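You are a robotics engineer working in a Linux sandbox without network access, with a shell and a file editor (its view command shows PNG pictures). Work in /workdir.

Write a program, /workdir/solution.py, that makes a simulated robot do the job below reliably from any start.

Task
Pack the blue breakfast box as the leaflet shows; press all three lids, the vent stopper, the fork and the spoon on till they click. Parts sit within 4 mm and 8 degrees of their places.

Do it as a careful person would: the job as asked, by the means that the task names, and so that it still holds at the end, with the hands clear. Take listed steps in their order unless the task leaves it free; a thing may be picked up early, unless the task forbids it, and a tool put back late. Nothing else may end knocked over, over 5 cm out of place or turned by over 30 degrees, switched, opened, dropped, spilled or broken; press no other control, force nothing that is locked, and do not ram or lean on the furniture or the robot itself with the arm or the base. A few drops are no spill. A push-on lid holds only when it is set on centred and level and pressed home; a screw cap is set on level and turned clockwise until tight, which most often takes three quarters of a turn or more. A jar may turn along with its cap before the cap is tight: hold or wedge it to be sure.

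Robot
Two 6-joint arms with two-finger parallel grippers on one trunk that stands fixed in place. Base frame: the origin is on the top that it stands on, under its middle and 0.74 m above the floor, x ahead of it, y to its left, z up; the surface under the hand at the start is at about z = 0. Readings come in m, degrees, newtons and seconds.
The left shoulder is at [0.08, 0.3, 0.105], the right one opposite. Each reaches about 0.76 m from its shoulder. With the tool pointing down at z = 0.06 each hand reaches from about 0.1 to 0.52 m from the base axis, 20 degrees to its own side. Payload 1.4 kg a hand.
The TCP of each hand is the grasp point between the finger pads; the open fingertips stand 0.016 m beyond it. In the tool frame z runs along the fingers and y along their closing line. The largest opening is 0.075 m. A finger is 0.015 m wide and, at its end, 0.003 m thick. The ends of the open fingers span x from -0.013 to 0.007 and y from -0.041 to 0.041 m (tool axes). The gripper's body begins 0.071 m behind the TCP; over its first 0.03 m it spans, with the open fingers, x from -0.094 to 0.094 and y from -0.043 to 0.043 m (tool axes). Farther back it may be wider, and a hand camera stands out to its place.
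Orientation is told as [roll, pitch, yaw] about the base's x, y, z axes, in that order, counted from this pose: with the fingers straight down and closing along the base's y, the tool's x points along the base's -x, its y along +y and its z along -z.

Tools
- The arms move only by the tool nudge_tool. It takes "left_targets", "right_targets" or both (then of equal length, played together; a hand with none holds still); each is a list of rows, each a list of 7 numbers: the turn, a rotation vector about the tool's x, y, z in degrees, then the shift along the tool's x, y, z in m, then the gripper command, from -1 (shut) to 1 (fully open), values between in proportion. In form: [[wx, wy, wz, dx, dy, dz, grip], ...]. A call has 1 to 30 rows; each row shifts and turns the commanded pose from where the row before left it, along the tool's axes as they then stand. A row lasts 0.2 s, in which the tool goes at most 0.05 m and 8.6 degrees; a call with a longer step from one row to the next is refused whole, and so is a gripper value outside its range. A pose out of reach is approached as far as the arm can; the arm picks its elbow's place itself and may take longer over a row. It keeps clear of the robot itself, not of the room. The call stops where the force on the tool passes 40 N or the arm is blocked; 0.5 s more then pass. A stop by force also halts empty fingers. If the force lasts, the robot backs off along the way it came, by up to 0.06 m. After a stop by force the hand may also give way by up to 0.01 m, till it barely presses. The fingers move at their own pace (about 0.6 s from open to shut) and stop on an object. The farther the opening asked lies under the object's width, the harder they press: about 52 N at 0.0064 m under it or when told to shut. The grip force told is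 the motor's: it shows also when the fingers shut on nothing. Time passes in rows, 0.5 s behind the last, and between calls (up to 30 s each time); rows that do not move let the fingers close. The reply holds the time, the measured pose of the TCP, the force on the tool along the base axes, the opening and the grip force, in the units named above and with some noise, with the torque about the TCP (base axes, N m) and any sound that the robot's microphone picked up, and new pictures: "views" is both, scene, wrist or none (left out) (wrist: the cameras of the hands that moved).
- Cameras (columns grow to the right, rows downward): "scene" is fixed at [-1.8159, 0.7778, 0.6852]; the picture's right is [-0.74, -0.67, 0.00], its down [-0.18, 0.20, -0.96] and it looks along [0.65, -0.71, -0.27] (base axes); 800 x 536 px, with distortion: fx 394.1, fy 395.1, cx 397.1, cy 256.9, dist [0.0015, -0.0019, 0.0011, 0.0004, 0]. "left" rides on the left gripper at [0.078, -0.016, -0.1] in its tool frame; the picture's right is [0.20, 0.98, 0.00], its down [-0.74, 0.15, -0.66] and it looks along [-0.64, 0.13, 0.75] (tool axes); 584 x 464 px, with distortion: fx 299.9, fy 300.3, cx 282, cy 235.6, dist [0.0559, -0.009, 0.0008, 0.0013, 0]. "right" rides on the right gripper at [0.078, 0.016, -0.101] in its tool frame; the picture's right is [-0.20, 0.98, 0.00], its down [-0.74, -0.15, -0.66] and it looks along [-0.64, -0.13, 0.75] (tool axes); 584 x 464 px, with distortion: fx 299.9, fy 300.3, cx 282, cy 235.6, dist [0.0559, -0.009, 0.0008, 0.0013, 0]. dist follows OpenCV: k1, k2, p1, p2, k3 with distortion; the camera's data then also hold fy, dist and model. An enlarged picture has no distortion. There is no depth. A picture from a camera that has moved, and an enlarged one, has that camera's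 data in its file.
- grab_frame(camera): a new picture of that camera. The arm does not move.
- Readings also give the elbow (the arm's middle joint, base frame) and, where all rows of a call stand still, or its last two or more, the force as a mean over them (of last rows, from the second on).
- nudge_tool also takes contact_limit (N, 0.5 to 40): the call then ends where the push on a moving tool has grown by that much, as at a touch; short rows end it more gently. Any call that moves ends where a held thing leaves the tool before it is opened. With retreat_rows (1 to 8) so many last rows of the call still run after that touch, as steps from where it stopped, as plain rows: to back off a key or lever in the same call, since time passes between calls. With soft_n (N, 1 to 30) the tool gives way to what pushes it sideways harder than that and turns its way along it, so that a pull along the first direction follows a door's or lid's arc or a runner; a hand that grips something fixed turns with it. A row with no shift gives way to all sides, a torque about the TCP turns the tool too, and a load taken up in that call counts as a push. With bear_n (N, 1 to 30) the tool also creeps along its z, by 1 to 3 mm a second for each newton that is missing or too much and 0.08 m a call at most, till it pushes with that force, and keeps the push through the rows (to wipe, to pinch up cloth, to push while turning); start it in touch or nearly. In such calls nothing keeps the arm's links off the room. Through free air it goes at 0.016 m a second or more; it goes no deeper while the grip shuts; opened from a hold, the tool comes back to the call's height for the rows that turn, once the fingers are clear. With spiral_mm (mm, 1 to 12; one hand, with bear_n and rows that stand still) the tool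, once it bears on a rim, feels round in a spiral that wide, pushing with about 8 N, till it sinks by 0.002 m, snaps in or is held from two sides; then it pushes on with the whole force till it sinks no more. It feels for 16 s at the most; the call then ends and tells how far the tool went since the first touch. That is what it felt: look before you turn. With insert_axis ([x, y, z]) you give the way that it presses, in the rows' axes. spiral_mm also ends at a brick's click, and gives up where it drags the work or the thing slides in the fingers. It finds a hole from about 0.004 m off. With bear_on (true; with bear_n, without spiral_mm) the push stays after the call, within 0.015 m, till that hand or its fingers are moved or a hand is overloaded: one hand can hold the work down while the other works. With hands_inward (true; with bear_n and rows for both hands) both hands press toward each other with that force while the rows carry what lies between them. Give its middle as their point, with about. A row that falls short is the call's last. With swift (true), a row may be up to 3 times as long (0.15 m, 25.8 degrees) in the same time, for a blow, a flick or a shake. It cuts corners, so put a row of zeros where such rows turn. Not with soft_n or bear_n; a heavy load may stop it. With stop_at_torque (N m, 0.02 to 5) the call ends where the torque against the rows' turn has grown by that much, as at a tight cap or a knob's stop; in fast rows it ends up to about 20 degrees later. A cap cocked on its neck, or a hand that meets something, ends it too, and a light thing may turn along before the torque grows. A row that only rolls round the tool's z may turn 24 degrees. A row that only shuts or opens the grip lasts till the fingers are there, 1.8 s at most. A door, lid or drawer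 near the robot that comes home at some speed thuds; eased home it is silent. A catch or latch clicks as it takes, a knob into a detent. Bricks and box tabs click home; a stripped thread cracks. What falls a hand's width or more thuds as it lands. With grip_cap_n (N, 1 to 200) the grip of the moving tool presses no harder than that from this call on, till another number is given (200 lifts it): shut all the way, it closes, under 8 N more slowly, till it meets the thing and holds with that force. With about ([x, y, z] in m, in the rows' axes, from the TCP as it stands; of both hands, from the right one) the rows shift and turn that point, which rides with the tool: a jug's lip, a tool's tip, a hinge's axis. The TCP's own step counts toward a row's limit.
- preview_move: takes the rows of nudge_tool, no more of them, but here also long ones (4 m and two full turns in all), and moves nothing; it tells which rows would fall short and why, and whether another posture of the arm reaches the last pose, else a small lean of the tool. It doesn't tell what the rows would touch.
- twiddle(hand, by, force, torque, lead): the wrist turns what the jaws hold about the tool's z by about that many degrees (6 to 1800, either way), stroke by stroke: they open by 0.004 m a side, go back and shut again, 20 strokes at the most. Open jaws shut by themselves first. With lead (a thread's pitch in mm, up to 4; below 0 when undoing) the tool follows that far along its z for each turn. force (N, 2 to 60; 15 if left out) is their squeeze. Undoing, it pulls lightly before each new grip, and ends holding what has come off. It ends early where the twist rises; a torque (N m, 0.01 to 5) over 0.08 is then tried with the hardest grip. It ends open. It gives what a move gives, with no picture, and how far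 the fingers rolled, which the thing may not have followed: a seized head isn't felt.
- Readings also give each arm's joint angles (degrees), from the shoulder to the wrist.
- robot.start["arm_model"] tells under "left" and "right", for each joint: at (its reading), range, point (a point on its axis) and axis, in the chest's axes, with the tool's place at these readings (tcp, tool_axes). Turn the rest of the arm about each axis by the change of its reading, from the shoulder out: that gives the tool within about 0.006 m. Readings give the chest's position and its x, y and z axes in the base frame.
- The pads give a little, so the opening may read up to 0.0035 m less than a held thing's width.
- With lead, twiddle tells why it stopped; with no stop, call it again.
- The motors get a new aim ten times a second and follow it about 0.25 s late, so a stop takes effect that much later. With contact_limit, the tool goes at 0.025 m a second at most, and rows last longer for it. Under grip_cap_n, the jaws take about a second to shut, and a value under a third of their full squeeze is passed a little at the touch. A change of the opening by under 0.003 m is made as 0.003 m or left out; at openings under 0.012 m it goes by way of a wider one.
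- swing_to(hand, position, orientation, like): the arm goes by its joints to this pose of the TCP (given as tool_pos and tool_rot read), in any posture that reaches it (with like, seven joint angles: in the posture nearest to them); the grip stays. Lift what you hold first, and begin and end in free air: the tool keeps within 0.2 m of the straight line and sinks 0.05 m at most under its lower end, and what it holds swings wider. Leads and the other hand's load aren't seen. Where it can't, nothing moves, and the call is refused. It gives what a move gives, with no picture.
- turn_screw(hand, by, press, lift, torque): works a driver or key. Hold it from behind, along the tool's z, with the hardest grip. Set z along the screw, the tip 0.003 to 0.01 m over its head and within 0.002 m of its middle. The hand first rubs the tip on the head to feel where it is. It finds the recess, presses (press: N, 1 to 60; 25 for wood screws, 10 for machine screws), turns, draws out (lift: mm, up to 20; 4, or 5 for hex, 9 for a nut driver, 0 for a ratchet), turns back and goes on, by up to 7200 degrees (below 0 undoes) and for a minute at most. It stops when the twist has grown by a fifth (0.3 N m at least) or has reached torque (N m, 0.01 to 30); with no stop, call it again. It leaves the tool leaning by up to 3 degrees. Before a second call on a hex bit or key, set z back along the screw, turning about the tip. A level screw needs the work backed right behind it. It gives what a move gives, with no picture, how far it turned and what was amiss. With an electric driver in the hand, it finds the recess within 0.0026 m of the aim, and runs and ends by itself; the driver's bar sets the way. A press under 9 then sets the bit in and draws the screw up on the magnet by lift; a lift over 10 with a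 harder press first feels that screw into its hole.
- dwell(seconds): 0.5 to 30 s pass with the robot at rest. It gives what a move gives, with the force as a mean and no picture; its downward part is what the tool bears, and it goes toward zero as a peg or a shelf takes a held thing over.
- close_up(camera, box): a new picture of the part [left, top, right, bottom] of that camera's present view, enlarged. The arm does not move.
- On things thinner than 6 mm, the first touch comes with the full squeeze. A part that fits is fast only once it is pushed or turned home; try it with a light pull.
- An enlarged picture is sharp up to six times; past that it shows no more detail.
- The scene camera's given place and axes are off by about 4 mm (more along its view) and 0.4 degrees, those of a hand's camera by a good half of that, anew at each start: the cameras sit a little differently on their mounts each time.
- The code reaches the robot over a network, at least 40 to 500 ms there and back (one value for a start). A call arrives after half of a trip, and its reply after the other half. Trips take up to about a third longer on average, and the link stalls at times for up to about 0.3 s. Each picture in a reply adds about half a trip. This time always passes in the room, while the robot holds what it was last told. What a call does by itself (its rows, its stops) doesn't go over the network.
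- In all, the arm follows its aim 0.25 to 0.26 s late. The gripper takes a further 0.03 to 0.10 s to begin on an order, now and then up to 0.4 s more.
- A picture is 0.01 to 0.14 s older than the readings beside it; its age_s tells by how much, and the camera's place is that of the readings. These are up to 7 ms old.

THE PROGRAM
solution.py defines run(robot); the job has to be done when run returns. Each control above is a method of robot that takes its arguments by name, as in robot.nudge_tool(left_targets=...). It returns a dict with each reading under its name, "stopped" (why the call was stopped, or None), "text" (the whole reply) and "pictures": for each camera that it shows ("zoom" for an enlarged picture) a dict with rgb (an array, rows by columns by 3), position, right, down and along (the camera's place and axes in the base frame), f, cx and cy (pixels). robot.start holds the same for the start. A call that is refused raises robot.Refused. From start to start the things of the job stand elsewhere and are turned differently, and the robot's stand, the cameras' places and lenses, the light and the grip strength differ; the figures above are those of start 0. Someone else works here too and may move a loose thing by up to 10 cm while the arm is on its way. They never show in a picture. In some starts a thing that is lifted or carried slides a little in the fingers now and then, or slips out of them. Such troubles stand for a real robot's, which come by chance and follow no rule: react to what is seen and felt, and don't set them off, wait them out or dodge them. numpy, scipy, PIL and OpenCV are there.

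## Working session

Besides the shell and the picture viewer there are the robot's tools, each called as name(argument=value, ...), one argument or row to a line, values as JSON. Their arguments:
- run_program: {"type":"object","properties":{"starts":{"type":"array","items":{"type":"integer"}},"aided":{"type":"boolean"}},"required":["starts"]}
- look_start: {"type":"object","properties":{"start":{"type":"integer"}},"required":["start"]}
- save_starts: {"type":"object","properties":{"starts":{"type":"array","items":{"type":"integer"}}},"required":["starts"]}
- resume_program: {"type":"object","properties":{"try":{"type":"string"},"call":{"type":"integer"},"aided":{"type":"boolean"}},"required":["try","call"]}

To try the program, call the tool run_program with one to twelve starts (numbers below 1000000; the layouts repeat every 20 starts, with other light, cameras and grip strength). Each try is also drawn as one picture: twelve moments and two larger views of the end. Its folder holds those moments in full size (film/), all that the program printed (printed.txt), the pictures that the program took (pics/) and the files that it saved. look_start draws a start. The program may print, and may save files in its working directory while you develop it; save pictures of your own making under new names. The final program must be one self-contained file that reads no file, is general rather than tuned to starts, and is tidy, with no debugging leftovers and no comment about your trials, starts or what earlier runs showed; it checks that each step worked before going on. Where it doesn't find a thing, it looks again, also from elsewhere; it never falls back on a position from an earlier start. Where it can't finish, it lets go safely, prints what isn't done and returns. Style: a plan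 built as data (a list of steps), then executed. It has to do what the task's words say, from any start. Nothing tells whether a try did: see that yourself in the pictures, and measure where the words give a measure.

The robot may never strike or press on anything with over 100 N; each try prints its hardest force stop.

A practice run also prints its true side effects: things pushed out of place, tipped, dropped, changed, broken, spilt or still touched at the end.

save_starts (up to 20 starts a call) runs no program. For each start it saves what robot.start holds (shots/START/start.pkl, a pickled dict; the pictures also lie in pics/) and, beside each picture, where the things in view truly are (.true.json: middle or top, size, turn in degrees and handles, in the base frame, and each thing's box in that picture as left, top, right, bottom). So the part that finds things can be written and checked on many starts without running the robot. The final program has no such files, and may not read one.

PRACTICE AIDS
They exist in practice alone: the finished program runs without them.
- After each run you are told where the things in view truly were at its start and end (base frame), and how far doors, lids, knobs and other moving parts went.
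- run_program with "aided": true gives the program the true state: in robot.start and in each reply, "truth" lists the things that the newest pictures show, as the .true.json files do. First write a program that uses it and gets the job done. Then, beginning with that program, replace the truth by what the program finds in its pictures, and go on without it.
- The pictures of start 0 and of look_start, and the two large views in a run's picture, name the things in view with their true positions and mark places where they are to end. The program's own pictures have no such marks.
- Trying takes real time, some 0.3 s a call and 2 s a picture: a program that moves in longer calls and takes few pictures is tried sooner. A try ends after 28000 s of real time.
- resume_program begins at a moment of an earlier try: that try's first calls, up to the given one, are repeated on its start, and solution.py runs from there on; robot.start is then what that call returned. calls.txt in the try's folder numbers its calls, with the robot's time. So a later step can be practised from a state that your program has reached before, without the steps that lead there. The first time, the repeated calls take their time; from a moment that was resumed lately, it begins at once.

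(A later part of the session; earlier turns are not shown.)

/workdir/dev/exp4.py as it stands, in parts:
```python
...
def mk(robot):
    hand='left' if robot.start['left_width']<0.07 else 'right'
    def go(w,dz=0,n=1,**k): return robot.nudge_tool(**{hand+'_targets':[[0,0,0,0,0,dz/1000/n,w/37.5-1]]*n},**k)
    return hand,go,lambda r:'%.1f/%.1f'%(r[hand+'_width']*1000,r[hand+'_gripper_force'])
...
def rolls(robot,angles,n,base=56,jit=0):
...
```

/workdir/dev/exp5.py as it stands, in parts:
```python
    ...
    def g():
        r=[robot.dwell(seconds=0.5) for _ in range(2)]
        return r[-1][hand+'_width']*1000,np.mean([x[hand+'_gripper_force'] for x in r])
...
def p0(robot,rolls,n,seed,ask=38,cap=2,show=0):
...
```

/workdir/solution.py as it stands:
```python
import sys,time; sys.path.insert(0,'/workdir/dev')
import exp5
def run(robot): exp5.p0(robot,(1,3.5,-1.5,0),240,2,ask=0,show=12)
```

```bash
cd /workdir; ls -d runs/05[0-9]* runs/06[0-2]* | tr '\n' ' '; echo; for d in runs/04[2-9]* runs/05[0-7]*; do echo "== $d: $(head -c 330 $d/solution.py | tr '\n' ';' | cut -c1-260 | sed 's/import sys[^;]*; sys.path.insert(0,.\/workdir\/dev.);//')"; head -c 260 $d/printed.txt | tr '\n' ';'; echo; done 2>/dev/null | cut -c1-300 | head -70
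```

```text
runs/050_start62 runs/051_start60 runs/052_start62 runs/053_start60 runs/054_start62 runs/055_start60 runs/056_start62 runs/057_start60 runs/057_start64 runs/057_start68 runs/057_start69 runs/057_start77 runs/057_start80 runs/057_start81 runs/057_start82 runs/057_start83 runs/057_start85 runs/057_start86 runs/057_start87 runs/058_start60 runs/059_start86 runs/060_start86 runs/061_start60 runs/062_start86 
== runs/042_start68: from exp2 import trial;def run(robot):;    trial(robot,(2,2,2.5,3,3.5,4,4.5),12);
42.3/1.8 38.1/3.4 38.1/3.5 38.1/3.1 38.1/3.3 38.1/3.2 38.1/3.4 > 38.1/3.7;43.5/2.1 43.5/2.3 43.5/1.8 43.5/1.6 37.0/5.5 36.9/4.9 36.9/4.8 > 36.9/5.2;43.3/1.8 43.3/1.9 43.3/1.8 43.3/2.2 38.8/3.2 38.8/3.1 38.8/3.3 > 38.8/2.8;43.1/1.4 43.1/1.7 43.1/1.8 42.5/1.9 42
== runs/043_start68: from exp2 import trial;def run(robot):;    h='left' if robot.start['left_width']<0.07 else 'right';    trial(robot,(2,2,2.5,3,3.5,4,4.5,5,5.5,6),40,h,39.3);
42.5>36.6@3.5/5.3 43.0>39.0@3/2.8 42.4>40.0>35.8@4/6.4 42.2>40.7>40.3@6/1.7 43.6>37.2@3.5/5.3 42.7>38.7@3/2.4 41.1>36.6@3.5/5.5 43.0>39.3>35.2@4/7.3 41.5>36.6@3.5/5.0 41.0>37.3@3.5/3.8 40.7>36.5@3.5/4.7 42.8>42.2@6/2.5 40.6>35.2@3.5/6.3 42.6>35.7@3.5/6.4 39.1@
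== runs/044_start62: from exp2 import trial;def run(robot):;    h='left' if robot.start['left_width']<0.07 else 'right';    trial(robot,(2,2,2.5,3,3.5,4,4.5,5,5.5,6),40,h,39.3);
40.3>35.8@2.5/5.1 38.5@2/3.1 38.3@2/2.7 38.5@2/2.9 40.9>37.4@2/3.3 40.9>36.0@2/5.0 38.9@2/2.4 40.1>33.5@2.5/15.6 34.0@2/5.7 30.1@2/6.3 34.0@2/5.3 32.0@2/2.9 30.2@2/5.7 30.1@2/5.1 33.7@2/1.8 32.4@2/3.7 32.2@2/2.8 30.2@2/5.1 33.8@2/2.1 32.9@2/2.4 30.4@2/4.9 33.7
== runs/045_start68: from exp2 import trial;def run(robot):;    h='left' if robot.start['left_width']<0.07 else 'right';    trial(robot,((45,200),(41.5,200),(38,200)),12,h);    trial(robot,((43,200),(38,200)),8,h);    trial(robot,((38,
((45, 200), (41.5, 200), (38, 200)) 45.1/0.1>41.4/2.0>38.1/3.4~38.1/2.7 45.1/0.0>41.5/1.4>37.3/4.5~37.3/4.7 45.3/0.1>41.8/2.4>37.5/4.2~37.5/4.5 45.5/0.0>41.9/2.5>37.6/4.0~37.6/4.4 44.6/0.2>41.8/0.0>38.2/2.0~38.2/2.2 45.2/0.1>41.6/2.1>37.0/2.7~37.1/2.4 45.1/0.1
== runs/046_start62: from exp2 import trial;def run(robot):;    h='left' if robot.start['left_width']<0.07 else 'right';    trial(robot,((45,200),(41.5,200),(38,200)),12,h);    trial(robot,((43,200),(38,200)),8,h);    trial(robot,((38,
((45, 200), (41.5, 200), (38, 200)) 45.0/0.1>41.2/1.0>36.2/4.9~31.3/13.5;((43, 200), (38, 200)) 43.0/0.0>38.3/0.1~38.3/0.1 43.4/0.0>38.5/0.0~38.2/0.2 43.0/0.3>38.2/0.1~38.3/0.5 43.4/0.1>38.3/0.7~38.3/0.8 43.4/0.2>38.3/0.4~38.3/0.1 43.4/0.1>38.5/0.1~38.5/0.0 43
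== runs/047_start60: from exp2 import *;def run(robot): depth(robot);
z45.1 38.1/3.3 38.8/2.3 38.0/3.0 41.3/0.8 38.2/2.6;z43.4 43.6/2.0 42.1/2.2 41.4/1.4 41.9/2.7 42.3/2.3;z41.4 42.7/1.9 42.0/2.0 41.4/1.3 41.8/2.5 42.2/1.8;z38.0 42.5/2.2 43.0/2.1 41.4/2.8 41.9/2.3 42.2/2.2;z35.5 42.6/2.2 41.9/2.2 41.4/2.1 41.8/1.8 43.2/2.6;z32.1
== runs/048_start62: from exp2 import *;def run(robot): depth(robot);
z52.5 40.3/0.9 39.1/3.1 38.5/3.4 38.2/3.7 38.7/2.8;z51.1 38.3/2.7 38.3/3.8 38.5/6.4 38.2/5.1 38.7/3.5;z49.0 38.2/2.5 38.3/4.4 38.9/7.3 38.3/5.2 38.7/4.4;z45.4 39.1/2.8 40.3/1.1 38.3/3.3 39.1/7.6 40.3/1.5;z42.6 38.2/2.7 38.3/4.8 38.2/4.7 38.3/6.5 38.5/3.1;z39.4
== runs/049_start60: from exp2 import *;def run(robot): trial(robot,[[(38,2)],[(44,2),(38,2)],[(38,2),(38,3)],[(38,3)],[(38,2),(38,4)],[(38,4)],[(38,5)]],10);
[(38, 2)] 42.3/1.8 41.8/1.9 43.2/1.8 41.7/2.3 43.1/2.7 42.6/2.4 42.1/1.8 41.5/2.3 42.9/2.6 42.3/2.2;[(44, 2), (38, 2)] 42.8/1.8 44.8>41.3/2.3 42.7/1.6 44.0>39.7/2.1 43.3/2.4 42.6/2.1 43.2/2.2 44.2>40.1/2.3 42.6/1.8 44.5>40.1/2.5;[(38, 2), (38, 3)] 42.5/2.3 42.
== runs/050_start62: from exp2 import *;def run(robot): trial(robot,[[(38,2)],[(44,2),(38,2)],[(38,2),(38,3)],[(38,3)],[(38,2),(38,4)],[(38,4)],[(38,5)]],10);
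[(38, 2)] 39.1>38.5/2.2 38.3/2.7 38.5>38.0/2.7 38.9>38.5/2.5 38.3/2.4 38.2/2.6 38.9>38.5/2.6 38.3/2.5 38.2/2.5 39.1>38.7/2.4;[(44, 2), (38, 2)] 42.8>37.6/3.4 44.6>39.2/2.4 44.3>40.0/1.2 44.8>39.1>37.6/2.9 44.6>38.3>37.4/3.3 42.7>37.4/3.2 44.5>39.4/2.1 44.3>39.
== runs/051_start60: from exp2 import *;def run(robot): full(robot,(2,2.5,3,3.5,4),50);
3 41.4>38.0@4/3.3 43.6>39.5>38.3@4/2.0 35.7>38.1/1.3;
== runs/052_start62: from exp2 import *;def run(robot): full(robot,(2,2.5,3,3.5,4),50);
50 38.7/2.1 40.1>39.2>36.7@2.5/3.7 38.5/2.6 38.3/2.7 38.7/2.1 38.5/3.1 38.5>38.2/2.4 39.4>38.0@2.5/3.1 38.7/2.5 38.3/2.6 39.2>38.0/2.7 39.2>37.8/3.0 38.7>38.3/2.4 38.3/2.7 38.3/2.9 39.1>37.8/2.6 38.5/2.7 38.5>38.2/2.6 38.5>38.0/3.2 39.1>37.6/3.4 38.7>38.3/2.2 
== runs/053_start60: from exp2 import *;def run(robot): pics(robot);

== runs/054_start62: from exp2 import *;def run(robot): pics(robot);

== runs/055_start60: from exp2 import *;def run(robot): vary(robot);
rx 0 41.4/2.0 43.8/1.7 42.3/2.5 | rx 3 39.2/3.0 39.7/3.7 39.3/3.9 | rx -3 39.5/5.0 39.7/2.9 38.6/2.5 | rx 6 39.2/5.7 39.6/2.3 39.7/4.6 | rx -6 37.6/7.4 40.0/3.7 39.6/7.3 | ry 7 42.3/2.4 40.8/1.0 38.8/4.3 | ry -7 38.4/3.1 40.8/1.5 38.7/3.1 | rz 4 41.9/1.1 40.4/
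== runs/056_start62: from exp2 import *;def run(robot): vary(robot);
rx 0 38.9/3.3 38.3/6.3 40.0/1.3 | rx 3 38.9/2.9 41.2/2.0 39.2/3.1 | rx -3 39.1/3.7 39.2/10.4 38.5/3.1 | rx 6 39.6/5.0 40.0/3.6 39.4/3.5 | rx -6 39.8/5.8 41.4/1.7 39.2/3.9 | ry 7 41.4/2.2 38.5/4.8 40.7/1.3 | ry -7 38.0/3.4 40.9/12.6 38.5/2.9 | rz 4 40.7/8.7 39.
== runs/057_start60: from wrap import run;

== runs/057_start64: from wrap import run;

== runs/057_start68: from wrap import run;

== runs/057_start69: from wrap import run;

== runs/057_start77: from wrap import run;

== runs/057_start80: from wrap import run;

== runs/057_start81: from wrap import run;

== runs/057_start82: from wrap import run;

== runs/057_start83: from wrap import run;

== runs/057_start85: from wrap import run;

== runs/057_start86: from wrap import run;
Stopped, as no hand can take the second sandwich to its place. Not done: second sandwich, red pot lid, green pot lid, first sandwich, box lid, stopper, fork, spoon;
== runs/057_start87: from wrap import run;
```

```bash
cd /workdir; for d in runs/041*; do echo -n "$d: "; awk '/STEP first sandwich/{p=1} /STEP box lid/{p=0} p' $d/log.txt | grep -o "w[0-9.]* g[0-9]*" | awk '{w=substr($1,2)+0; if (w<43) print}' | uniq | tr -d 'w' | sed 's/ g/\//' | tr '\n' ' ' | cut -c1-250; echo; done | grep -v '^$'
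```

```text
runs/041_start60: 40.5/2 40.4/2 40.5/2 40.4/2 40.5/2 40.4/1 39.3/9 38.0/3 38.0/4 38.0/3 38.0/4 38.0/3 42.2/2 
runs/041_start62: 40.5/2 40.5/1 40.3/0 0.4/0 41.6/3 36.5/4 36.5/5 36.5/4 36.5/3 36.5/4 38.7/7 37.8/2 37.8/3 
runs/041_start64: 39.6/3 39.6/2 0.2/0 39.6/3 39.6/2 39.6/3 39.6/2 39.2/6 38.7/3 38.7/2 38.7/3 39.4/4 39.4/5 32.1/2 0.0/8 
runs/041_start65: 40.4/2 40.5/2 40.4/2 40.4/1 38.9/4 38.5/3 
runs/041_start67: 40.6/2 40.6/1 40.6/2 40.8/2 40.0/8 38.5/3 38.5/4 38.5/3 38.5/2 38.5/3 
runs/041_start68: 40.5/2 40.4/2 40.4/1 40.4/2 40.4/1 40.4/2 42.5/2 42.4/3 42.4/2 42.5/2 
runs/041_start69: 40.5/2 40.5/1 40.5/2 40.5/1 42.5/2 
runs/041_start70: 40.2/1 40.2/2 40.2/1 37.6/4 37.6/2 37.6/3 
runs/041_start71: 40.6/2 0.0/16 38.6/4 38.6/3 38.6/4 38.6/3 38.6/4 39.8/2 39.8/3 39.8/2 41.0/0 41.3/2 41.3/1 41.3/2 41.0/1 41.0/2 41.3/1 41.0/1 
runs/041_start72: 40.5/2 40.5/0 40.5/1 40.5/2 40.5/1 40.5/2 40.5/1 38.1/2 38.1/3 38.1/2 38.1/3 38.1/2 
runs/041_start73: 40.5/2 40.6/2 40.4/1 40.6/2 40.4/1 39.0/4 38.7/3 38.7/2 38.7/3 
runs/041_start77: 41.2/1 36.8/5 41.2/2 0.0/23 0.0/22 41.6/3 41.6/2 41.4/2 41.0/13 
```

```bash
cd /workdir; cat > solution.py <<'EOF'
import sys,time; sys.path.insert(0,'/workdir/dev')
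import exp5
def run(robot):
    robot.dwell(seconds=2); exp5.p0(robot,(0,2,-2),300,5,ask=38)
EOF
```

```text
(no output)
```

resume_program(
  try="101_start250",
  call=334,
)

```text
start 250: the program ran to its end; ended at 1236 s after 495 calls; force stops 0; side effects: none; picture: runs/122_start250/film.png
truly, at the start (base frame, m): blue breakfast box middle [0.333, -0.009, 0.028], turned -91.0 degrees; long divider middle [0.404, 0.178, 0.033], turned -90.0 degrees; short divider middle [0.259, 0.18, 0.033], turned 0.0 degrees; green dip pot middle [0.175, 0.222, 0.023], turned -60.0 degrees; red dip pot middle [0.234, 0.345, 0.028], turned -90.0 degrees; toasted sandwich middle [0.48, 0.363, 0.026], turned -103.0 degrees; toasted sandwich middle [0.34, 0.355, 0.026], turned -24.0 degrees; green pot lid middle [0.314, 0.26, 0.015], turned -90.0 degrees; red pot lid middle [0.196, 0.132, 0.011], turned 121.0 degrees; box lid middle [0.392, -0.255, 0.026], turned -94.0 degrees; orange fork middle [0.224, -0.228, 0.023], turned -94.0 degrees; orange spoon middle [0.284, -0.232, 0.023], turned -94.0 degrees; grey packing board middle [0.344, 0.285, 0.013], turned -90.0 degrees; black packing board middle [0.331, -0.281, 0.009], turned -94.0 degrees; napkin middle [0.326, -0.57, 0.024], its own corners [[0.333, -0.585, 0.001], [0.389, -0.651, 0.005], [0.402, -0.579, 0.031], [0.207, -0.483, 0.003]], 23% lying open; leaflet middle [0.602, 0.003, 0.133], turned -89.0 degrees
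truly, at the end (base frame, m): blue breakfast box middle [0.332, -0.009, 0.028], turned -91.0 degrees; long divider middle [0.331, -0.031, 0.027], turned -91.0 degrees; short divider middle [0.33, -0.067, 0.027], turned -91.0 degrees; toasted sandwich middle [0.48, 0.379, 0.026], turned -103.0 degrees; toasted sandwich middle [0.306, 0.028, 0.02], turned -92.0 degrees; green pot lid middle [0.362, -0.068, 0.037], turned 11.0 degrees; red pot lid middle [0.299, -0.067, 0.037], turned -62.0 degrees; box lid middle [0.392, -0.255, 0.026], turned -94.0 degrees; orange fork middle [0.224, -0.228, 0.023], turned -94.0 degrees; orange spoon middle [0.284, -0.232, 0.023], turned -94.0 degrees; grey packing board middle [0.344, 0.285, 0.013], turned -90.0 degrees; napkin middle [0.326, -0.57, 0.024], its own corners [[0.333, -0.585, 0.001], [0.389, -0.651, 0.005], [0.402, -0.579, 0.031], [0.207, -0.483, 0.003]], 23% lying open; black packing board middle [0.331, -0.281, 0.009], turned -94.0 degrees; leaflet middle [0.602, 0.003, 0.133], turned -89.0 degrees
DENT 122 [[2.0, 38.4, 7.4, 37.6, 3.7], [-2.0, 37.8, 3.7, 37.6, 4.0], [0.0, 38.7, 0.0, 38.7, 0.1], [2.0, 38.7, 0.0, 38.7, 0.1], [-2.0, 38.7, 0.3, 38.7, 0.1]]

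0 n 40 firm 0.65 Fmax 14.7 F>4: 12 | 2 n 40 firm 0.85 Fmax 10.4 F>4: 17 | -2 n 40 firm 0.88 Fmax 7.6 F>4: 11 |
```

```bash
cd /workdir; cat > solution.py <<'EOF'
import sys,time; sys.path.insert(0,'/workdir/dev')
import exp5
def run(robot):
    robot.dwell(seconds=2.3); exp5.p0(robot,(0,2,-2),240,6,ask=0)
EOF
```

```text
(no output)
```

resume_program(
  try="101_start250",
  call=334,
)

```text
start 250: the program ran to its end; ended at 1793 s after 963 calls; force stops 0; side effects: none; picture: runs/123_start250/film.png
truly, at the start (base frame, m): blue breakfast box middle [0.333, -0.009, 0.028], turned -91.0 degrees; long divider middle [0.404, 0.178, 0.033], turned -90.0 degrees; short divider middle [0.259, 0.18, 0.033], turned 0.0 degrees; green dip pot middle [0.175, 0.222, 0.023], turned -60.0 degrees; red dip pot middle [0.234, 0.345, 0.028], turned -90.0 degrees; toasted sandwich middle [0.48, 0.363, 0.026], turned -103.0 degrees; toasted sandwich middle [0.34, 0.355, 0.026], turned -24.0 degrees; green pot lid middle [0.314, 0.26, 0.015], turned -90.0 degrees; red pot lid middle [0.196, 0.132, 0.011], turned 121.0 degrees; box lid middle [0.392, -0.255, 0.026], turned -94.0 degrees; orange fork middle [0.224, -0.228, 0.023], turned -94.0 degrees; orange spoon middle [0.284, -0.232, 0.023], turned -94.0 degrees; grey packing board middle [0.344, 0.285, 0.013], turned -90.0 degrees; black packing board middle [0.331, -0.281, 0.009], turned -94.0 degrees; napkin middle [0.326, -0.57, 0.024], its own corners [[0.333, -0.585, 0.001], [0.389, -0.651, 0.005], [0.402, -0.579, 0.031], [0.207, -0.483, 0.003]], 23% lying open; leaflet middle [0.602, 0.003, 0.133], turned -89.0 degrees
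truly, at the end (base frame, m): blue breakfast box middle [0.332, -0.009, 0.028], turned -91.0 degrees; long divider middle [0.331, -0.031, 0.027], turned -91.0 degrees; short divider middle [0.33, -0.067, 0.027], turned -91.0 degrees; toasted sandwich middle [0.486, 0.392, 0.026], turned -103.0 degrees; toasted sandwich middle [0.306, 0.028, 0.02], turned -92.0 degrees; green pot lid middle [0.362, -0.068, 0.037], turned 11.0 degrees; red pot lid middle [0.299, -0.067, 0.037], turned -62.0 degrees; box lid middle [0.392, -0.255, 0.026], turned -94.0 degrees; orange fork middle [0.224, -0.228, 0.023], turned -94.0 degrees; orange spoon middle [0.284, -0.232, 0.023], turned -94.0 degrees; grey packing board middle [0.344, 0.285, 0.013], turned -90.0 degrees; napkin middle [0.326, -0.57, 0.024], its own corners [[0.333, -0.585, 0.001], [0.389, -0.651, 0.005], [0.402, -0.579, 0.031], [0.207, -0.483, 0.003]], 23% lying open; black packing board middle [0.331, -0.281, 0.009], turned -94.0 degrees; leaflet middle [0.602, 0.003, 0.133], turned -89.0 degrees

0 n 80 firm 0.56 Fmax 12.2 F>4: 23 | 2 n 80 firm 0.75 Fmax 8.5 F>4: 27 | -2 n 80 firm 0.69 Fmax 13.2 F>4: 28 |
```

View /workdir/runs/122_start250/film.png

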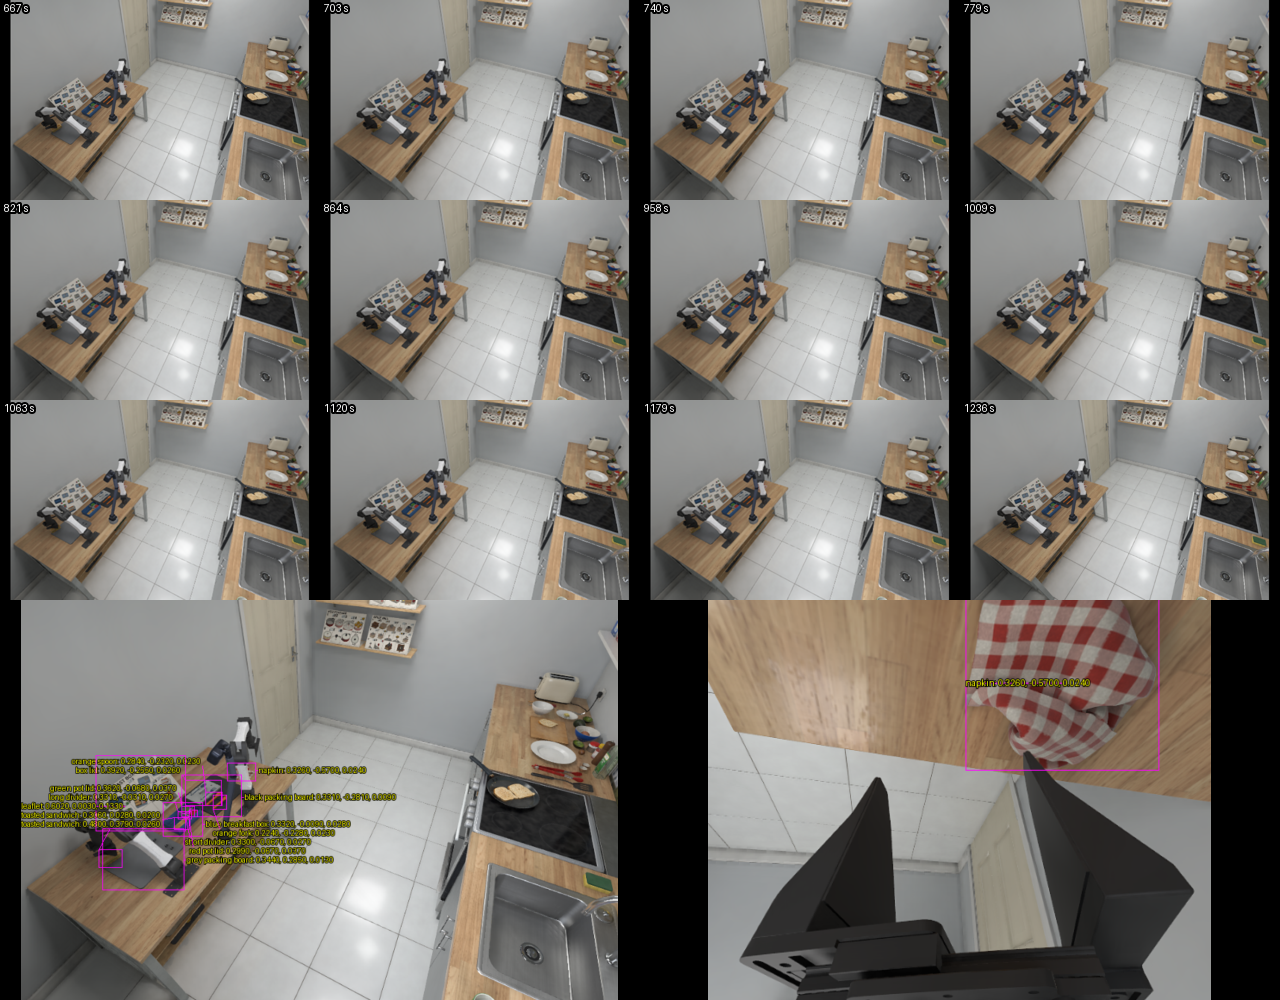

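```bash
cd /workdir; cat >> dev/exp5.py <<'EOF'
def cycles(robot,n,seed,ask=0,firm=39.8,keep=None,lift=25):
    import time
    from scipy.spatial.transform import Rotation as R
    hand,go,f=exp4.mk(robot); rng=np.random.default_rng(seed); at=0; out=[]; count=0; go(56,grip_cap_n=2); W=lambda r:r[hand+'_width']*1000
    home=np.array(robot.start[hand+'_tool_pos'])
    def move(to,w,n,r):
        M=R.from_euler('xyz',r[hand+'_tool_rot'],degrees=True).as_matrix()@np.diag([-1,1,-1]); d=M.T@(home+np.array(to)/1000-r[hand+'_tool_pos'])/n
        return robot.nudge_tool(**{hand+'_targets':[[0,0,0,*d,w/37.5-1]]*n})
    for i in range(n):
        for a in (0,2,-2,2,-2,3,-3):
            d=a-at; at=a; wide=rng.uniform(54,57); r=go(wide)
            robot.nudge_tool(**{hand+'_targets':[[d,0,0,0,0,0,wide/37.5-1]]},about=[0,0,0.016]); time.sleep(rng.uniform(0,0.1))
            go(ask); c=go(ask); count+=1
            if W(c)<firm: break
        w=ask if keep is None else W(c)-keep; seq=[c]
        for to,k in (((0,0,14),20),((0,0,lift),1),((0,-60,lift),3),((0,0,lift),3),((0,0,0),6)):
            c=move(to,w,k,c); seq.append(c)
            if c['stopped'] or W(c)<30: break
        ws=[W(x) for x in seq]; out.append((ws[0],min(ws),max(x[hand+'_gripper_force'] for x in seq[1:])))
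        if np.ptp(ws)>1.5 or c['stopped']: print(i,*map(f,seq),(c['stopped'] or '')[-25:],end=' | ')
        if W(c)<30: break
        r=go(56); move((0,0,0),56,1,r)
    print('\nn',len(out),'clasps',count,np.percentile(out,[0,10,50,90,100],axis=0).round(1).T.tolist()); go(56)
EOF
cat > solution.py <<'EOF'
import sys,time; sys.path.insert(0,'/workdir/dev')
import exp5
def run(robot): exp5.cycles(robot,80,1)
EOF
```

```text
(no output)
```

resume_program(
  try="083_start222",
  call=283,
)

```text
start 222: the program ran to its end; ended at 614 s after 36 calls; force stops 0; side effects: none; picture: runs/124_start222/film.png
truly, at the start (base frame, m): blue breakfast box middle [0.327, -0.044, 0.028], turned -98.0 degrees; long divider middle [0.404, 0.128, 0.033], turned -90.0 degrees; short divider middle [0.259, 0.13, 0.033], turned 0.0 degrees; green dip pot middle [0.151, 0.164, 0.018], turned 115.0 degrees; red dip pot middle [0.234, 0.295, 0.028], turned -90.0 degrees; toasted sandwich middle [0.34, 0.293, 0.026], turned 19.0 degrees; toasted sandwich middle [0.181, 0.005, 0.016], turned -160.0 degrees; green pot lid middle [0.314, 0.21, 0.015], turned -90.0 degrees; red pot lid middle [0.332, 0.384, 0.015], turned -77.0 degrees; box lid middle [0.381, -0.314, 0.026], turned -94.0 degrees; orange fork middle [0.212, -0.285, 0.023], turned -94.0 degrees; orange spoon middle [0.272, -0.289, 0.023], turned -94.0 degrees; grey packing board middle [0.344, 0.235, 0.013], turned -90.0 degrees; black packing board middle [0.319, -0.339, 0.009], turned -94.0 degrees; leaflet middle [0.6, -0.051, 0.133], turned -90.0 degrees; napkin middle [0.326, -0.62, 0.024], its own corners [[0.333, -0.635, 0.001], [0.389, -0.701, 0.005], [0.402, -0.629, 0.031],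 [0.207, -0.533, 0.003]], 23% lying open
truly, at the end (base frame, m): blue breakfast box middle [0.327, -0.044, 0.028], turned -98.0 degrees; long divider middle [0.323, -0.066, 0.027], turned -98.0 degrees; short divider middle [0.319, -0.101, 0.027], turned -98.0 degrees; toasted sandwich middle [0.343, 0.244, 0.026], turned 19.0 degrees; toasted sandwich middle [0.181, 0.005, 0.016], turned -160.0 degrees; green pot lid middle [0.348, -0.106, 0.037], turned 69.0 degrees; red pot lid middle [0.289, -0.096, 0.037], turned 170.0 degrees; box lid middle [0.381, -0.314, 0.026], turned -94.0 degrees; orange vent stopper middle [0.155, -0.386, 0.009], turned 113.0 degrees; orange fork middle [0.212, -0.285, 0.023], turned -94.0 degrees; orange spoon middle [0.272, -0.289, 0.023], turned -94.0 degrees; grey packing board middle [0.344, 0.235, 0.013], turned -90.0 degrees; napkin middle [0.326, -0.62, 0.024], its own corners [[0.333, -0.635, 0.001], [0.389, -0.701, 0.005], [0.402, -0.629, 0.031], [0.207, -0.533, 0.003]], 23% lying open; black packing board middle [0.319, -0.339, 0.009], turned -94.0 degrees; leaflet middle [0.6, -0.051, 0.133], turned -90.0 degrees
1 37.0/13.2 34.8/5.8 34.8/5.7 34.8/5.7 34.8/5.5 34.8/5.5  | 2 36.6/3.1 36.6/3.0 36.6/2.7 36.6/2.7 26.3/0.1 e is now the measured one | 
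n 3 clasps 4 [[36.6, 36.7, 37.0, 38.5, 38.9], [26.3, 28.0, 34.8, 38.1, 38.9], [2.3, 2.4, 3.0, 5.2, 5.8]]
```

```bash
cd /workdir; cat > solution.py <<'EOF'
import sys,time; sys.path.insert(0,'/workdir/dev')
import exp5
def run(robot):
    robot.dwell(seconds=2); exp5.cycles(robot,60,1,keep=0.7)
EOF
```

```text
(no output)
```

resume_program(
  try="101_start250",
  call=334,
)

```text
start 250: the program crashed; ended at 1594 s after 643 calls; force stops 0; side effects: none; picture: runs/125_start250/film.png
truly, at the start (base frame, m): blue breakfast box middle [0.333, -0.009, 0.028], turned -91.0 degrees; long divider middle [0.404, 0.178, 0.033], turned -90.0 degrees; short divider middle [0.259, 0.18, 0.033], turned 0.0 degrees; green dip pot middle [0.175, 0.222, 0.023], turned -60.0 degrees; red dip pot middle [0.234, 0.345, 0.028], turned -90.0 degrees; toasted sandwich middle [0.48, 0.363, 0.026], turned -103.0 degrees; toasted sandwich middle [0.34, 0.355, 0.026], turned -24.0 degrees; green pot lid middle [0.314, 0.26, 0.015], turned -90.0 degrees; red pot lid middle [0.196, 0.132, 0.011], turned 121.0 degrees; box lid middle [0.392, -0.255, 0.026], turned -94.0 degrees; orange fork middle [0.224, -0.228, 0.023], turned -94.0 degrees; orange spoon middle [0.284, -0.232, 0.023], turned -94.0 degrees; grey packing board middle [0.344, 0.285, 0.013], turned -90.0 degrees; black packing board middle [0.331, -0.281, 0.009], turned -94.0 degrees; napkin middle [0.326, -0.57, 0.024], its own corners [[0.333, -0.585, 0.001], [0.389, -0.651, 0.005], [0.402, -0.579, 0.031], [0.207, -0.483, 0.003]], 23% lying open; leaflet middle [0.602, 0.003, 0.133], turned -89.0 degrees
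truly, at the end (base frame, m): blue breakfast box middle [0.332, -0.009, 0.028], turned -91.0 degrees; long divider middle [0.331, -0.031, 0.027], turned -91.0 degrees; short divider middle [0.33, -0.067, 0.027], turned -91.0 degrees; toasted sandwich middle [0.489, 0.353, 0.025], turned -108.0 degrees; toasted sandwich middle [0.306, 0.028, 0.02], turned -92.0 degrees; green pot lid middle [0.362, -0.068, 0.037], turned 11.0 degrees; red pot lid middle [0.299, -0.067, 0.037], turned -62.0 degrees; box lid middle [0.392, -0.255, 0.026], turned -94.0 degrees; orange fork middle [0.224, -0.228, 0.023], turned -94.0 degrees; orange spoon middle [0.284, -0.232, 0.023], turned -94.0 degrees; grey packing board middle [0.344, 0.285, 0.013], turned -90.0 degrees; napkin middle [0.326, -0.57, 0.024], its own corners [[0.333, -0.585, 0.001], [0.389, -0.651, 0.005], [0.402, -0.579, 0.031], [0.207, -0.483, 0.003]], 23% lying open; leaflet middle [0.602, 0.003, 0.133], turned -89.0 degrees; black packing board middle [0.331, -0.281, 0.009], turned -94.0 degrees
17 39.1/2.8 39.1/1.9 39.1/2.5 41.5/0.1 39.1/2.1 39.3/3.3  | 24 39.3/2.9 39.3/2.4 38.2/9.5 39.4/0.0 e is now the measured one | 46 38.2/3.5 38.2/2.8 38.2/2.5 35.8/0.0 e is now the measured one | Traceback (most recent call last):
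  File "<frozen runpy>", line 203, in _run_module_as_main
  File "<frozen runpy>", line 88, in _run_code
  File "solution.py", line 4, in run
    robot.dwell(seconds=2); exp5.cycles(robot,60,1,keep=0.7)
                            ~~~~~~~~~~~^^^^^^^^^^^^^^^^^^^^^
  File "/workdir/dev/exp5.py", line 68, in cycles
    r=go(56); move((0,0,0),56,1,r)
              ~~~~^^^^^^^^^^^^^^^^
  File "/workdir/dev/exp5.py", line 54, in move
    return robot.nudge_tool(**{hand+'_targets':[[0,0,0,*d,w/37.5-1]]*n})
           ~~~~~~~~~~~~~~~~^^^^^^^^^^^^^^^^^^^^^^^^^^^^^^^^^^^^^^^^^^^^^
           ~~~~~~~~~~~~^^
Refused: row 1 steps farther than a row can; nothing moved
```

```bash
cd /workdir; cat >> dev/exp5.py <<'EOF'
def duel(robot,asks,n,seed,drift=(0,0,0),rolls=(0,2,0,-2,1,-1,0)):
    import time
    from scipy.spatial.transform import Rotation as R
    hand,go,f=exp4.mk(robot); rng=np.random.default_rng(seed); at=0; out=[]; weak=0; go(56,grip_cap_n=2); robot.dwell(seconds=1.5+rng.uniform(0,3))
    M=R.from_euler('xyz',robot.start[hand+'_tool_rot'],degrees=True).as_matrix()@np.diag([-1,1,-1]); dv=M.T@drift/1000
    for i in range(n):
        a=rolls[i%len(rolls)]; ask=asks[i%len(asks)]; b=a+rng.uniform(-0.5,0.5); d=b-at; at=b; wide=rng.uniform(54,57); go(wide)
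        robot.nudge_tool(**{hand+'_targets':[[d,0,0,*dv,wide/37.5-1]]},about=[0,0,0.016]); time.sleep(rng.uniform(0,0.1)); row=[ask,a]
        for j in range(2): c=go(ask); row+=[c[hand+'_width']*1000,c[hand+'_gripper_force']]
        out.append(row); weak=(weak+1)*(row[-1]+0.6*(row[-2]-40)<0)
        if weak==3: print('DENT',i,*['%g@%g:%.1f/%.1f>%.1f/%.1f'%tuple(o) for o in out[-6:]]); out=out[:-3]; break
    out=np.array(out)
    for a in asks: o=out[out[:,0]==a]; print(a,'n',len(o),'firm %.2f'%(o[:,4]<39.8).mean(),'wmin',np.sort(o[:,[2,4]].min(1))[:3].round(1),'F2>5:',(o[:,5]>5).sum(),end=' | ')
    go(56)
EOF
cat > solution.py <<'EOF'
import sys,time; sys.path.insert(0,'/workdir/dev')
import exp5
def run(robot): exp5.duel(robot,(0,38),700,11,(0.025,0.12,0))
EOF
```

```text
(no output)
```

resume_program(
  try="101_start250",
  call=334,
)

```text
start 250: the program ran to its end; ended at 1054 s after 323 calls; force stops 0; side effects: lunch sandwich1 broken; picture: runs/126_start250/film.png
truly, at the start (base frame, m): blue breakfast box middle [0.333, -0.009, 0.028], turned -91.0 degrees; long divider middle [0.404, 0.178, 0.033], turned -90.0 degrees; short divider middle [0.259, 0.18, 0.033], turned 0.0 degrees; green dip pot middle [0.175, 0.222, 0.023], turned -60.0 degrees; red dip pot middle [0.234, 0.345, 0.028], turned -90.0 degrees; toasted sandwich middle [0.48, 0.363, 0.026], turned -103.0 degrees; toasted sandwich middle [0.34, 0.355, 0.026], turned -24.0 degrees; green pot lid middle [0.314, 0.26, 0.015], turned -90.0 degrees; red pot lid middle [0.196, 0.132, 0.011], turned 121.0 degrees; box lid middle [0.392, -0.255, 0.026], turned -94.0 degrees; orange fork middle [0.224, -0.228, 0.023], turned -94.0 degrees; orange spoon middle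 [0.284, -0.232, 0.023], turned -94.0 degrees; grey packing board middle [0.344, 0.285, 0.013], turned -90.0 degrees; black packing board middle [0.331, -0.281, 0.009], turned -94.0 degrees; napkin middle [0.326, -0.57, 0.024], its own corners [[0.333, -0.585, 0.001], [0.389, -0.651, 0.005], [0.402, -0.579, 0.031], [0.207, -0.483, 0.003]], 23% lying open; leaflet middle [0.602, 0.003, 0.133], turned -89.0 degrees
truly, at the end (base frame, m): blue breakfast box middle [0.332, -0.009, 0.028], turned -91.0 degrees; long divider middle [0.331, -0.031, 0.027], turned -91.0 degrees; short divider middle [0.33, -0.067, 0.027], turned -91.0 degrees; toasted sandwich middle [0.48, 0.37, 0.026], turned -103.0 degrees; toasted sandwich middle [0.306, 0.028, 0.02], turned -92.0 degrees; green pot lid middle [0.362, -0.068, 0.037], turned 11.0 degrees; red pot lid middle [0.299, -0.067, 0.037], turned -62.0 degrees; box lid middle [0.392, -0.255, 0.026], turned -94.0 degrees; orange fork middle [0.224, -0.228, 0.023], turned -94.0 degrees; orange spoon middle [0.284, -0.232, 0.023], turned -94.0 degrees; grey packing board middle [0.344, 0.285, 0.013], turned -90.0 degrees; napkin middle [0.326, -0.57, 0.024], its own corners [[0.333, -0.585, 0.001], [0.389, -0.651, 0.005], [0.402, -0.579, 0.031], [0.207, -0.483, 0.003]], 23% lying open; black packing board middle [0.331, -0.281, 0.009], turned -94.0 degrees; leaflet middle [0.602, 0.003, 0.133], turned -89.0 degrees
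DENT 79 0@1:39.0/3.3>38.7/2.0 38@-1:39.3/2.7>39.3/2.1 0@0:37.4/5.1>37.0/3.7 38@0:37.2/5.5>37.6/0.1 0@2:33.8/5.9>33.3/3.3 38@0:36.4/0.8>36.4/1.1
0 n 39 firm 0.92 wmin [35.1 36.  36.2] F2>5: 1 | 38 n 38 firm 0.87 wmin [36.7 36.9 37. ] F2>5: 0 |
```

```bash
cd /workdir; sed -i 's/700,11,(0.025,0.12,0)/700,12,(0.01,0.09,0)/' solution.py
```

```text
(no output)
```

resume_program(
  try="101_start250",
  call=334,
)

```text
start 250: the program ran to its end; ended at 1018 s after 299 calls; force stops 0; side effects: lunch sandwich1 broken; picture: runs/127_start250/film.png
truly, at the start (base frame, m): blue breakfast box middle [0.333, -0.009, 0.028], turned -91.0 degrees; long divider middle [0.404, 0.178, 0.033], turned -90.0 degrees; short divider middle [0.259, 0.18, 0.033], turned 0.0 degrees; green dip pot middle [0.175, 0.222, 0.023], turned -60.0 degrees; red dip pot middle [0.234, 0.345, 0.028], turned -90.0 degrees; toasted sandwich middle [0.48, 0.363, 0.026], turned -103.0 degrees; toasted sandwich middle [0.34, 0.355, 0.026], turned -24.0 degrees; green pot lid middle [0.314, 0.26, 0.015], turned -90.0 degrees; red pot lid middle [0.196, 0.132, 0.011], turned 121.0 degrees; box lid middle [0.392, -0.255, 0.026], turned -94.0 degrees; orange fork middle [0.224, -0.228, 0.023], turned -94.0 degrees; orange spoon middle [0.284, -0.232, 0.023], turned -94.0 degrees; grey packing board middle [0.344, 0.285, 0.013], turned -90.0 degrees; black packing board middle [0.331, -0.281, 0.009], turned -94.0 degrees; napkin middle [0.326, -0.57, 0.024], its own corners [[0.333, -0.585, 0.001], [0.389, -0.651, 0.005], [0.402, -0.579, 0.031], [0.207, -0.483, 0.003]], 23% lying open; leaflet middle [0.602, 0.003, 0.133], turned -89.0 degrees
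truly, at the end (base frame, m): blue breakfast box middle [0.332, -0.009, 0.028], turned -91.0 degrees; long divider middle [0.331, -0.031, 0.027], turned -91.0 degrees; short divider middle [0.33, -0.067, 0.027], turned -91.0 degrees; toasted sandwich middle [0.482, 0.37, 0.026], turned -103.0 degrees; toasted sandwich middle [0.306, 0.028, 0.02], turned -92.0 degrees; green pot lid middle [0.362, -0.068, 0.037], turned 11.0 degrees; red pot lid middle [0.299, -0.067, 0.037], turned -62.0 degrees; box lid middle [0.392, -0.255, 0.026], turned -94.0 degrees; orange fork middle [0.224, -0.228, 0.023], turned -94.0 degrees; orange spoon middle [0.284, -0.232, 0.023], turned -94.0 degrees; grey packing board middle [0.344, 0.285, 0.013], turned -90.0 degrees; napkin middle [0.326, -0.57, 0.024], its own corners [[0.333, -0.585, 0.001], [0.389, -0.651, 0.005], [0.402, -0.579, 0.031], [0.207, -0.483, 0.003]], 23% lying open; black packing board middle [0.331, -0.281, 0.009], turned -94.0 degrees; leaflet middle [0.602, 0.003, 0.133], turned -89.0 degrees
DENT 73 0@-1:39.1/6.5>38.4/3.4 38@0:39.4/4.8>39.1/1.7 0@0:37.9/3.7>37.9/2.7 38@2:37.8/0.4>37.9/0.1 0@0:33.4/3.6>33.4/2.8 38@-2:36.4/0.8>36.4/0.9
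0 n 36 firm 0.67 wmin [36.2 37.  37.6] F2>5: 1 | 38 n 35 firm 0.69 wmin [36.9 37.2 37.2] F2>5: 0 |
```

```bash
cd /workdir; sed -i 's/700,12,/700,13,/' solution.py
```

```text
(no output)
```

resume_program(
  try="101_start250",
  call=334,
)

```text
start 250: the program ran to its end; ended at 1229 s after 475 calls; force stops 0; side effects: none; picture: runs/128_start250/film.png
truly, at the start (base frame, m): blue breakfast box middle [0.333, -0.009, 0.028], turned -91.0 degrees; long divider middle [0.404, 0.178, 0.033], turned -90.0 degrees; short divider middle [0.259, 0.18, 0.033], turned 0.0 degrees; green dip pot middle [0.175, 0.222, 0.023], turned -60.0 degrees; red dip pot middle [0.234, 0.345, 0.028], turned -90.0 degrees; toasted sandwich middle [0.48, 0.363, 0.026], turned -103.0 degrees; toasted sandwich middle [0.34, 0.355, 0.026], turned -24.0 degrees; green pot lid middle [0.314, 0.26, 0.015], turned -90.0 degrees; red pot lid middle [0.196, 0.132, 0.011], turned 121.0 degrees; box lid middle [0.392, -0.255, 0.026], turned -94.0 degrees; orange fork middle [0.224, -0.228, 0.023], turned -94.0 degrees; orange spoon middle [0.284, -0.232, 0.023], turned -94.0 degrees; grey packing board middle [0.344, 0.285, 0.013], turned -90.0 degrees; black packing board middle [0.331, -0.281, 0.009], turned -94.0 degrees; napkin middle [0.326, -0.57, 0.024], its own corners [[0.333, -0.585, 0.001], [0.389, -0.651, 0.005], [0.402, -0.579, 0.031], [0.207, -0.483, 0.003]], 23% lying open; leaflet middle [0.602, 0.003, 0.133], turned -89.0 degrees
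truly, at the end (base frame, m): blue breakfast box middle [0.332, -0.009, 0.028], turned -91.0 degrees; long divider middle [0.331, -0.031, 0.027], turned -91.0 degrees; short divider middle [0.33, -0.067, 0.027], turned -91.0 degrees; toasted sandwich middle [0.515, 0.366, 0.021], turned -96.0 degrees; toasted sandwich middle [0.306, 0.028, 0.02], turned -92.0 degrees; green pot lid middle [0.362, -0.068, 0.037], turned 11.0 degrees; red pot lid middle [0.299, -0.067, 0.037], turned -62.0 degrees; box lid middle [0.392, -0.255, 0.026], turned -94.0 degrees; orange fork middle [0.224, -0.228, 0.023], turned -94.0 degrees; orange spoon middle [0.284, -0.232, 0.023], turned -94.0 degrees; grey packing board middle [0.344, 0.285, 0.013], turned -90.0 degrees; napkin middle [0.326, -0.57, 0.024], its own corners [[0.333, -0.585, 0.001], [0.389, -0.651, 0.005], [0.402, -0.579, 0.031], [0.207, -0.483, 0.003]], 23% lying open; black packing board middle [0.331, -0.281, 0.009], turned -94.0 degrees; leaflet middle [0.602, 0.003, 0.133], turned -89.0 degrees
DENT 117 0@0:37.9/4.7>37.9/3.5 38@2:37.0/0.6>37.0/0.4 0@0:38.9/3.7>38.7/2.2 38@-2:37.8/0.0>37.8/0.1 0@1:0.0/0.0>0.0/0.1 38@-1:37.0/0.1>37.0/0.1
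0 n 58 firm 0.69 wmin [36.7 37.  37.6] F2>5: 1 | 38 n 57 firm 0.74 wmin [36.7 36.9 37. ] F2>5: 0 |
```

```bash
cd /workdir; cat >> dev/exp5.py <<'EOF'
def cycles2(robot,n,seed,modes,firm=39.8,lift=30):
    import time
    from scipy.spatial.transform import Rotation as R
    hand,go,f=exp4.mk(robot); rng=np.random.default_rng(seed); at=0; out={m:[] for m in modes}; go(56,grip_cap_n=2); W=lambda r:r[hand+'_width']*1000
    home=np.array(robot.start[hand+'_tool_pos']); robot.dwell(seconds=2)
    def move(to,w,n,r):
        M=R.from_euler('xyz',r[hand+'_tool_rot'],degrees=True).as_matrix()@np.diag([-1,1,-1]); d=M.T@(home+np.array(to)/1000-r[hand+'_tool_pos'])/n
        return robot.nudge_tool(**{hand+'_targets':[[0,0,0,*d,w/37.5-1]]*n})
    try:
      for i in range(n):
        ask,keep=m=modes[i%len(modes)]
        for count,a in enumerate((0,2,-2,2,-2,3,-3)):
            d=a-at; at=a; wide=rng.uniform(54,57); r=go(wide)
            robot.nudge_tool(**{hand+'_targets':[[d,0,0,0,0,0,wide/37.5-1]]},about=[0,0,0.016]); time.sleep(rng.uniform(0,0.1))
            go(ask); c=go(ask)
            if W(c)<firm: break
        if c[hand+'_gripper_force']+0.6*(W(c)-40)<-1.2: print('END',i,m,f(c)); break
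        w=ask if keep is None else keep if keep>10 else W(c)-keep; seq=[c]
        for to,k in (((0,0,14),20),((0,0,lift),2),((0,0,lift),25),((0,0,0),6)):
            c=move(to,w,k,c); seq.append(c)
            if c['stopped'] or W(c)<30: break
        ws=[W(x) for x in seq]; drop=bool(c['stopped'] or W(c)<30); out[m].append((count+1,np.ptp(ws)>1.5,drop,min(ws) if not drop else 40))
        if np.ptp(ws)>1.5 or drop: print(i,m,*map(f,seq),'DROP'*drop,end=' | ')
        r=go(75 if drop else 56); move((0,0,0),75 if drop else 56,4,r)
    finally:
      for m in modes: o=np.array(out[m]); print('\n',m,'n',len(o),'clasps, hiccups, drops',o[:,:3].sum(0),'wmin',np.sort(o[:,3])[:3].round(1),end='')
      go(56)
EOF
cat > solution.py <<'EOF'
import sys,time; sys.path.insert(0,'/workdir/dev')
import exp5
def run(robot): exp5.cycles2(robot,150,1,((38,None),(0,None),(0,0.7),(0,38)))
EOF
```

```text
(no output)
```

resume_program(
  try="083_start222",
  call=283,
)

```text
start 222: the program crashed; ended at 601 s after 23 calls; force stops 0; side effects: lunch sandwich1 broken; lunch sandwich1 is still touched; picture: runs/129_start222/film.png
truly, at the start (base frame, m): blue breakfast box middle [0.327, -0.044, 0.028], turned -98.0 degrees; long divider middle [0.404, 0.128, 0.033], turned -90.0 degrees; short divider middle [0.259, 0.13, 0.033], turned 0.0 degrees; green dip pot middle [0.151, 0.164, 0.018], turned 115.0 degrees; red dip pot middle [0.234, 0.295, 0.028], turned -90.0 degrees; toasted sandwich middle [0.34, 0.293, 0.026], turned 19.0 degrees; toasted sandwich middle [0.181, 0.005, 0.016], turned -160.0 degrees; green pot lid middle [0.314, 0.21, 0.015], turned -90.0 degrees; red pot lid middle [0.332, 0.384, 0.015], turned -77.0 degrees; box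 lid middle [0.381, -0.314, 0.026], turned -94.0 degrees; orange fork middle [0.212, -0.285, 0.023], turned -94.0 degrees; orange spoon middle [0.272, -0.289, 0.023], turned -94.0 degrees; grey packing board middle [0.344, 0.235, 0.013], turned -90.0 degrees; black packing board middle [0.319, -0.339, 0.009], turned -94.0 degrees; leaflet middle [0.6, -0.051, 0.133], turned -90.0 degrees; napkin middle [0.326, -0.62, 0.024], its own corners [[0.333, -0.635, 0.001], [0.389, -0.701, 0.005], [0.402, -0.629, 0.031], [0.207, -0.533, 0.003]], 23% lying open
truly, at the end (base frame, m): blue breakfast box middle [0.327, -0.044, 0.028], turned -98.0 degrees; long divider middle [0.323, -0.066, 0.027], turned -98.0 degrees; short divider middle [0.319, -0.101, 0.027], turned -98.0 degrees; toasted sandwich middle [0.341, 0.293, 0.026], turned 18.0 degrees; toasted sandwich middle [0.181, 0.005, 0.016], turned -160.0 degrees; green pot lid middle [0.348, -0.106, 0.037], turned 69.0 degrees; red pot lid middle [0.289, -0.096, 0.037], turned 170.0 degrees; box lid middle [0.381, -0.314, 0.026], turned -94.0 degrees; orange vent stopper middle [0.155, -0.386, 0.009], turned 113.0 degrees; orange fork middle [0.212, -0.285, 0.023], turned -94.0 degrees; orange spoon middle [0.272, -0.289, 0.023], turned -94.0 degrees; grey packing board middle [0.344, 0.235, 0.013], turned -90.0 degrees; napkin middle [0.326, -0.62, 0.024], its own corners [[0.333, -0.635, 0.001], [0.389, -0.701, 0.005], [0.402, -0.629, 0.031], [0.207, -0.533, 0.003]], 23% lying open; black packing board middle [0.319, -0.339, 0.009], turned -94.0 degrees; leaflet middle [0.6, -0.051, 0.133], turned -90.0 degrees
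0 (38, None) 34.8/30.4 38.5/0.0 DROP | END 2 (0, 0.7) 32.9/2.8

 (38, None) n 1 clasps, hiccups, drops [1 1 1] wmin [40]
 (0, None) n 1 clasps, hiccups, drops [1. 0. 0.] wmin [31.1]Traceback (most recent call last):
  File "<frozen runpy>", line 203, in _run_module_as_main
  File "<frozen runpy>", line 88, in _run_code
  File "solution.py", line 3, in run
    def run(robot): exp5.cycles2(robot,150,1,((38,None),(0,None),(0,0.7),(0,38)))
                    ~~~~~~~~~~~~^^^^^^^^^^^^^^^^^^^^^^^^^^^^^^^^^^^^^^^^^^^^^^^^^
  File "/workdir/dev/exp5.py", line 109, in cycles2
    for m in modes: o=np.array(out[m]); print('\n',m,'n',len(o),'clasps, hiccups, drops',o[:,:3].sum(0),'wmin',np.sort(o[:,3])[:3].round(1),end='')
                                                                                         ~^^^^^^
IndexError: too many indices for array: array is 1-dimensional, but 2 were indexed
```

```bash
cd /workdir; cat > solution.py <<'EOF'
import sys,time; sys.path.insert(0,'/workdir/dev')
import exp5
def run(robot): exp5.cycles2(robot,140,1,((0,None),(0,0.7)))
EOF
```

```text
(no output)
```

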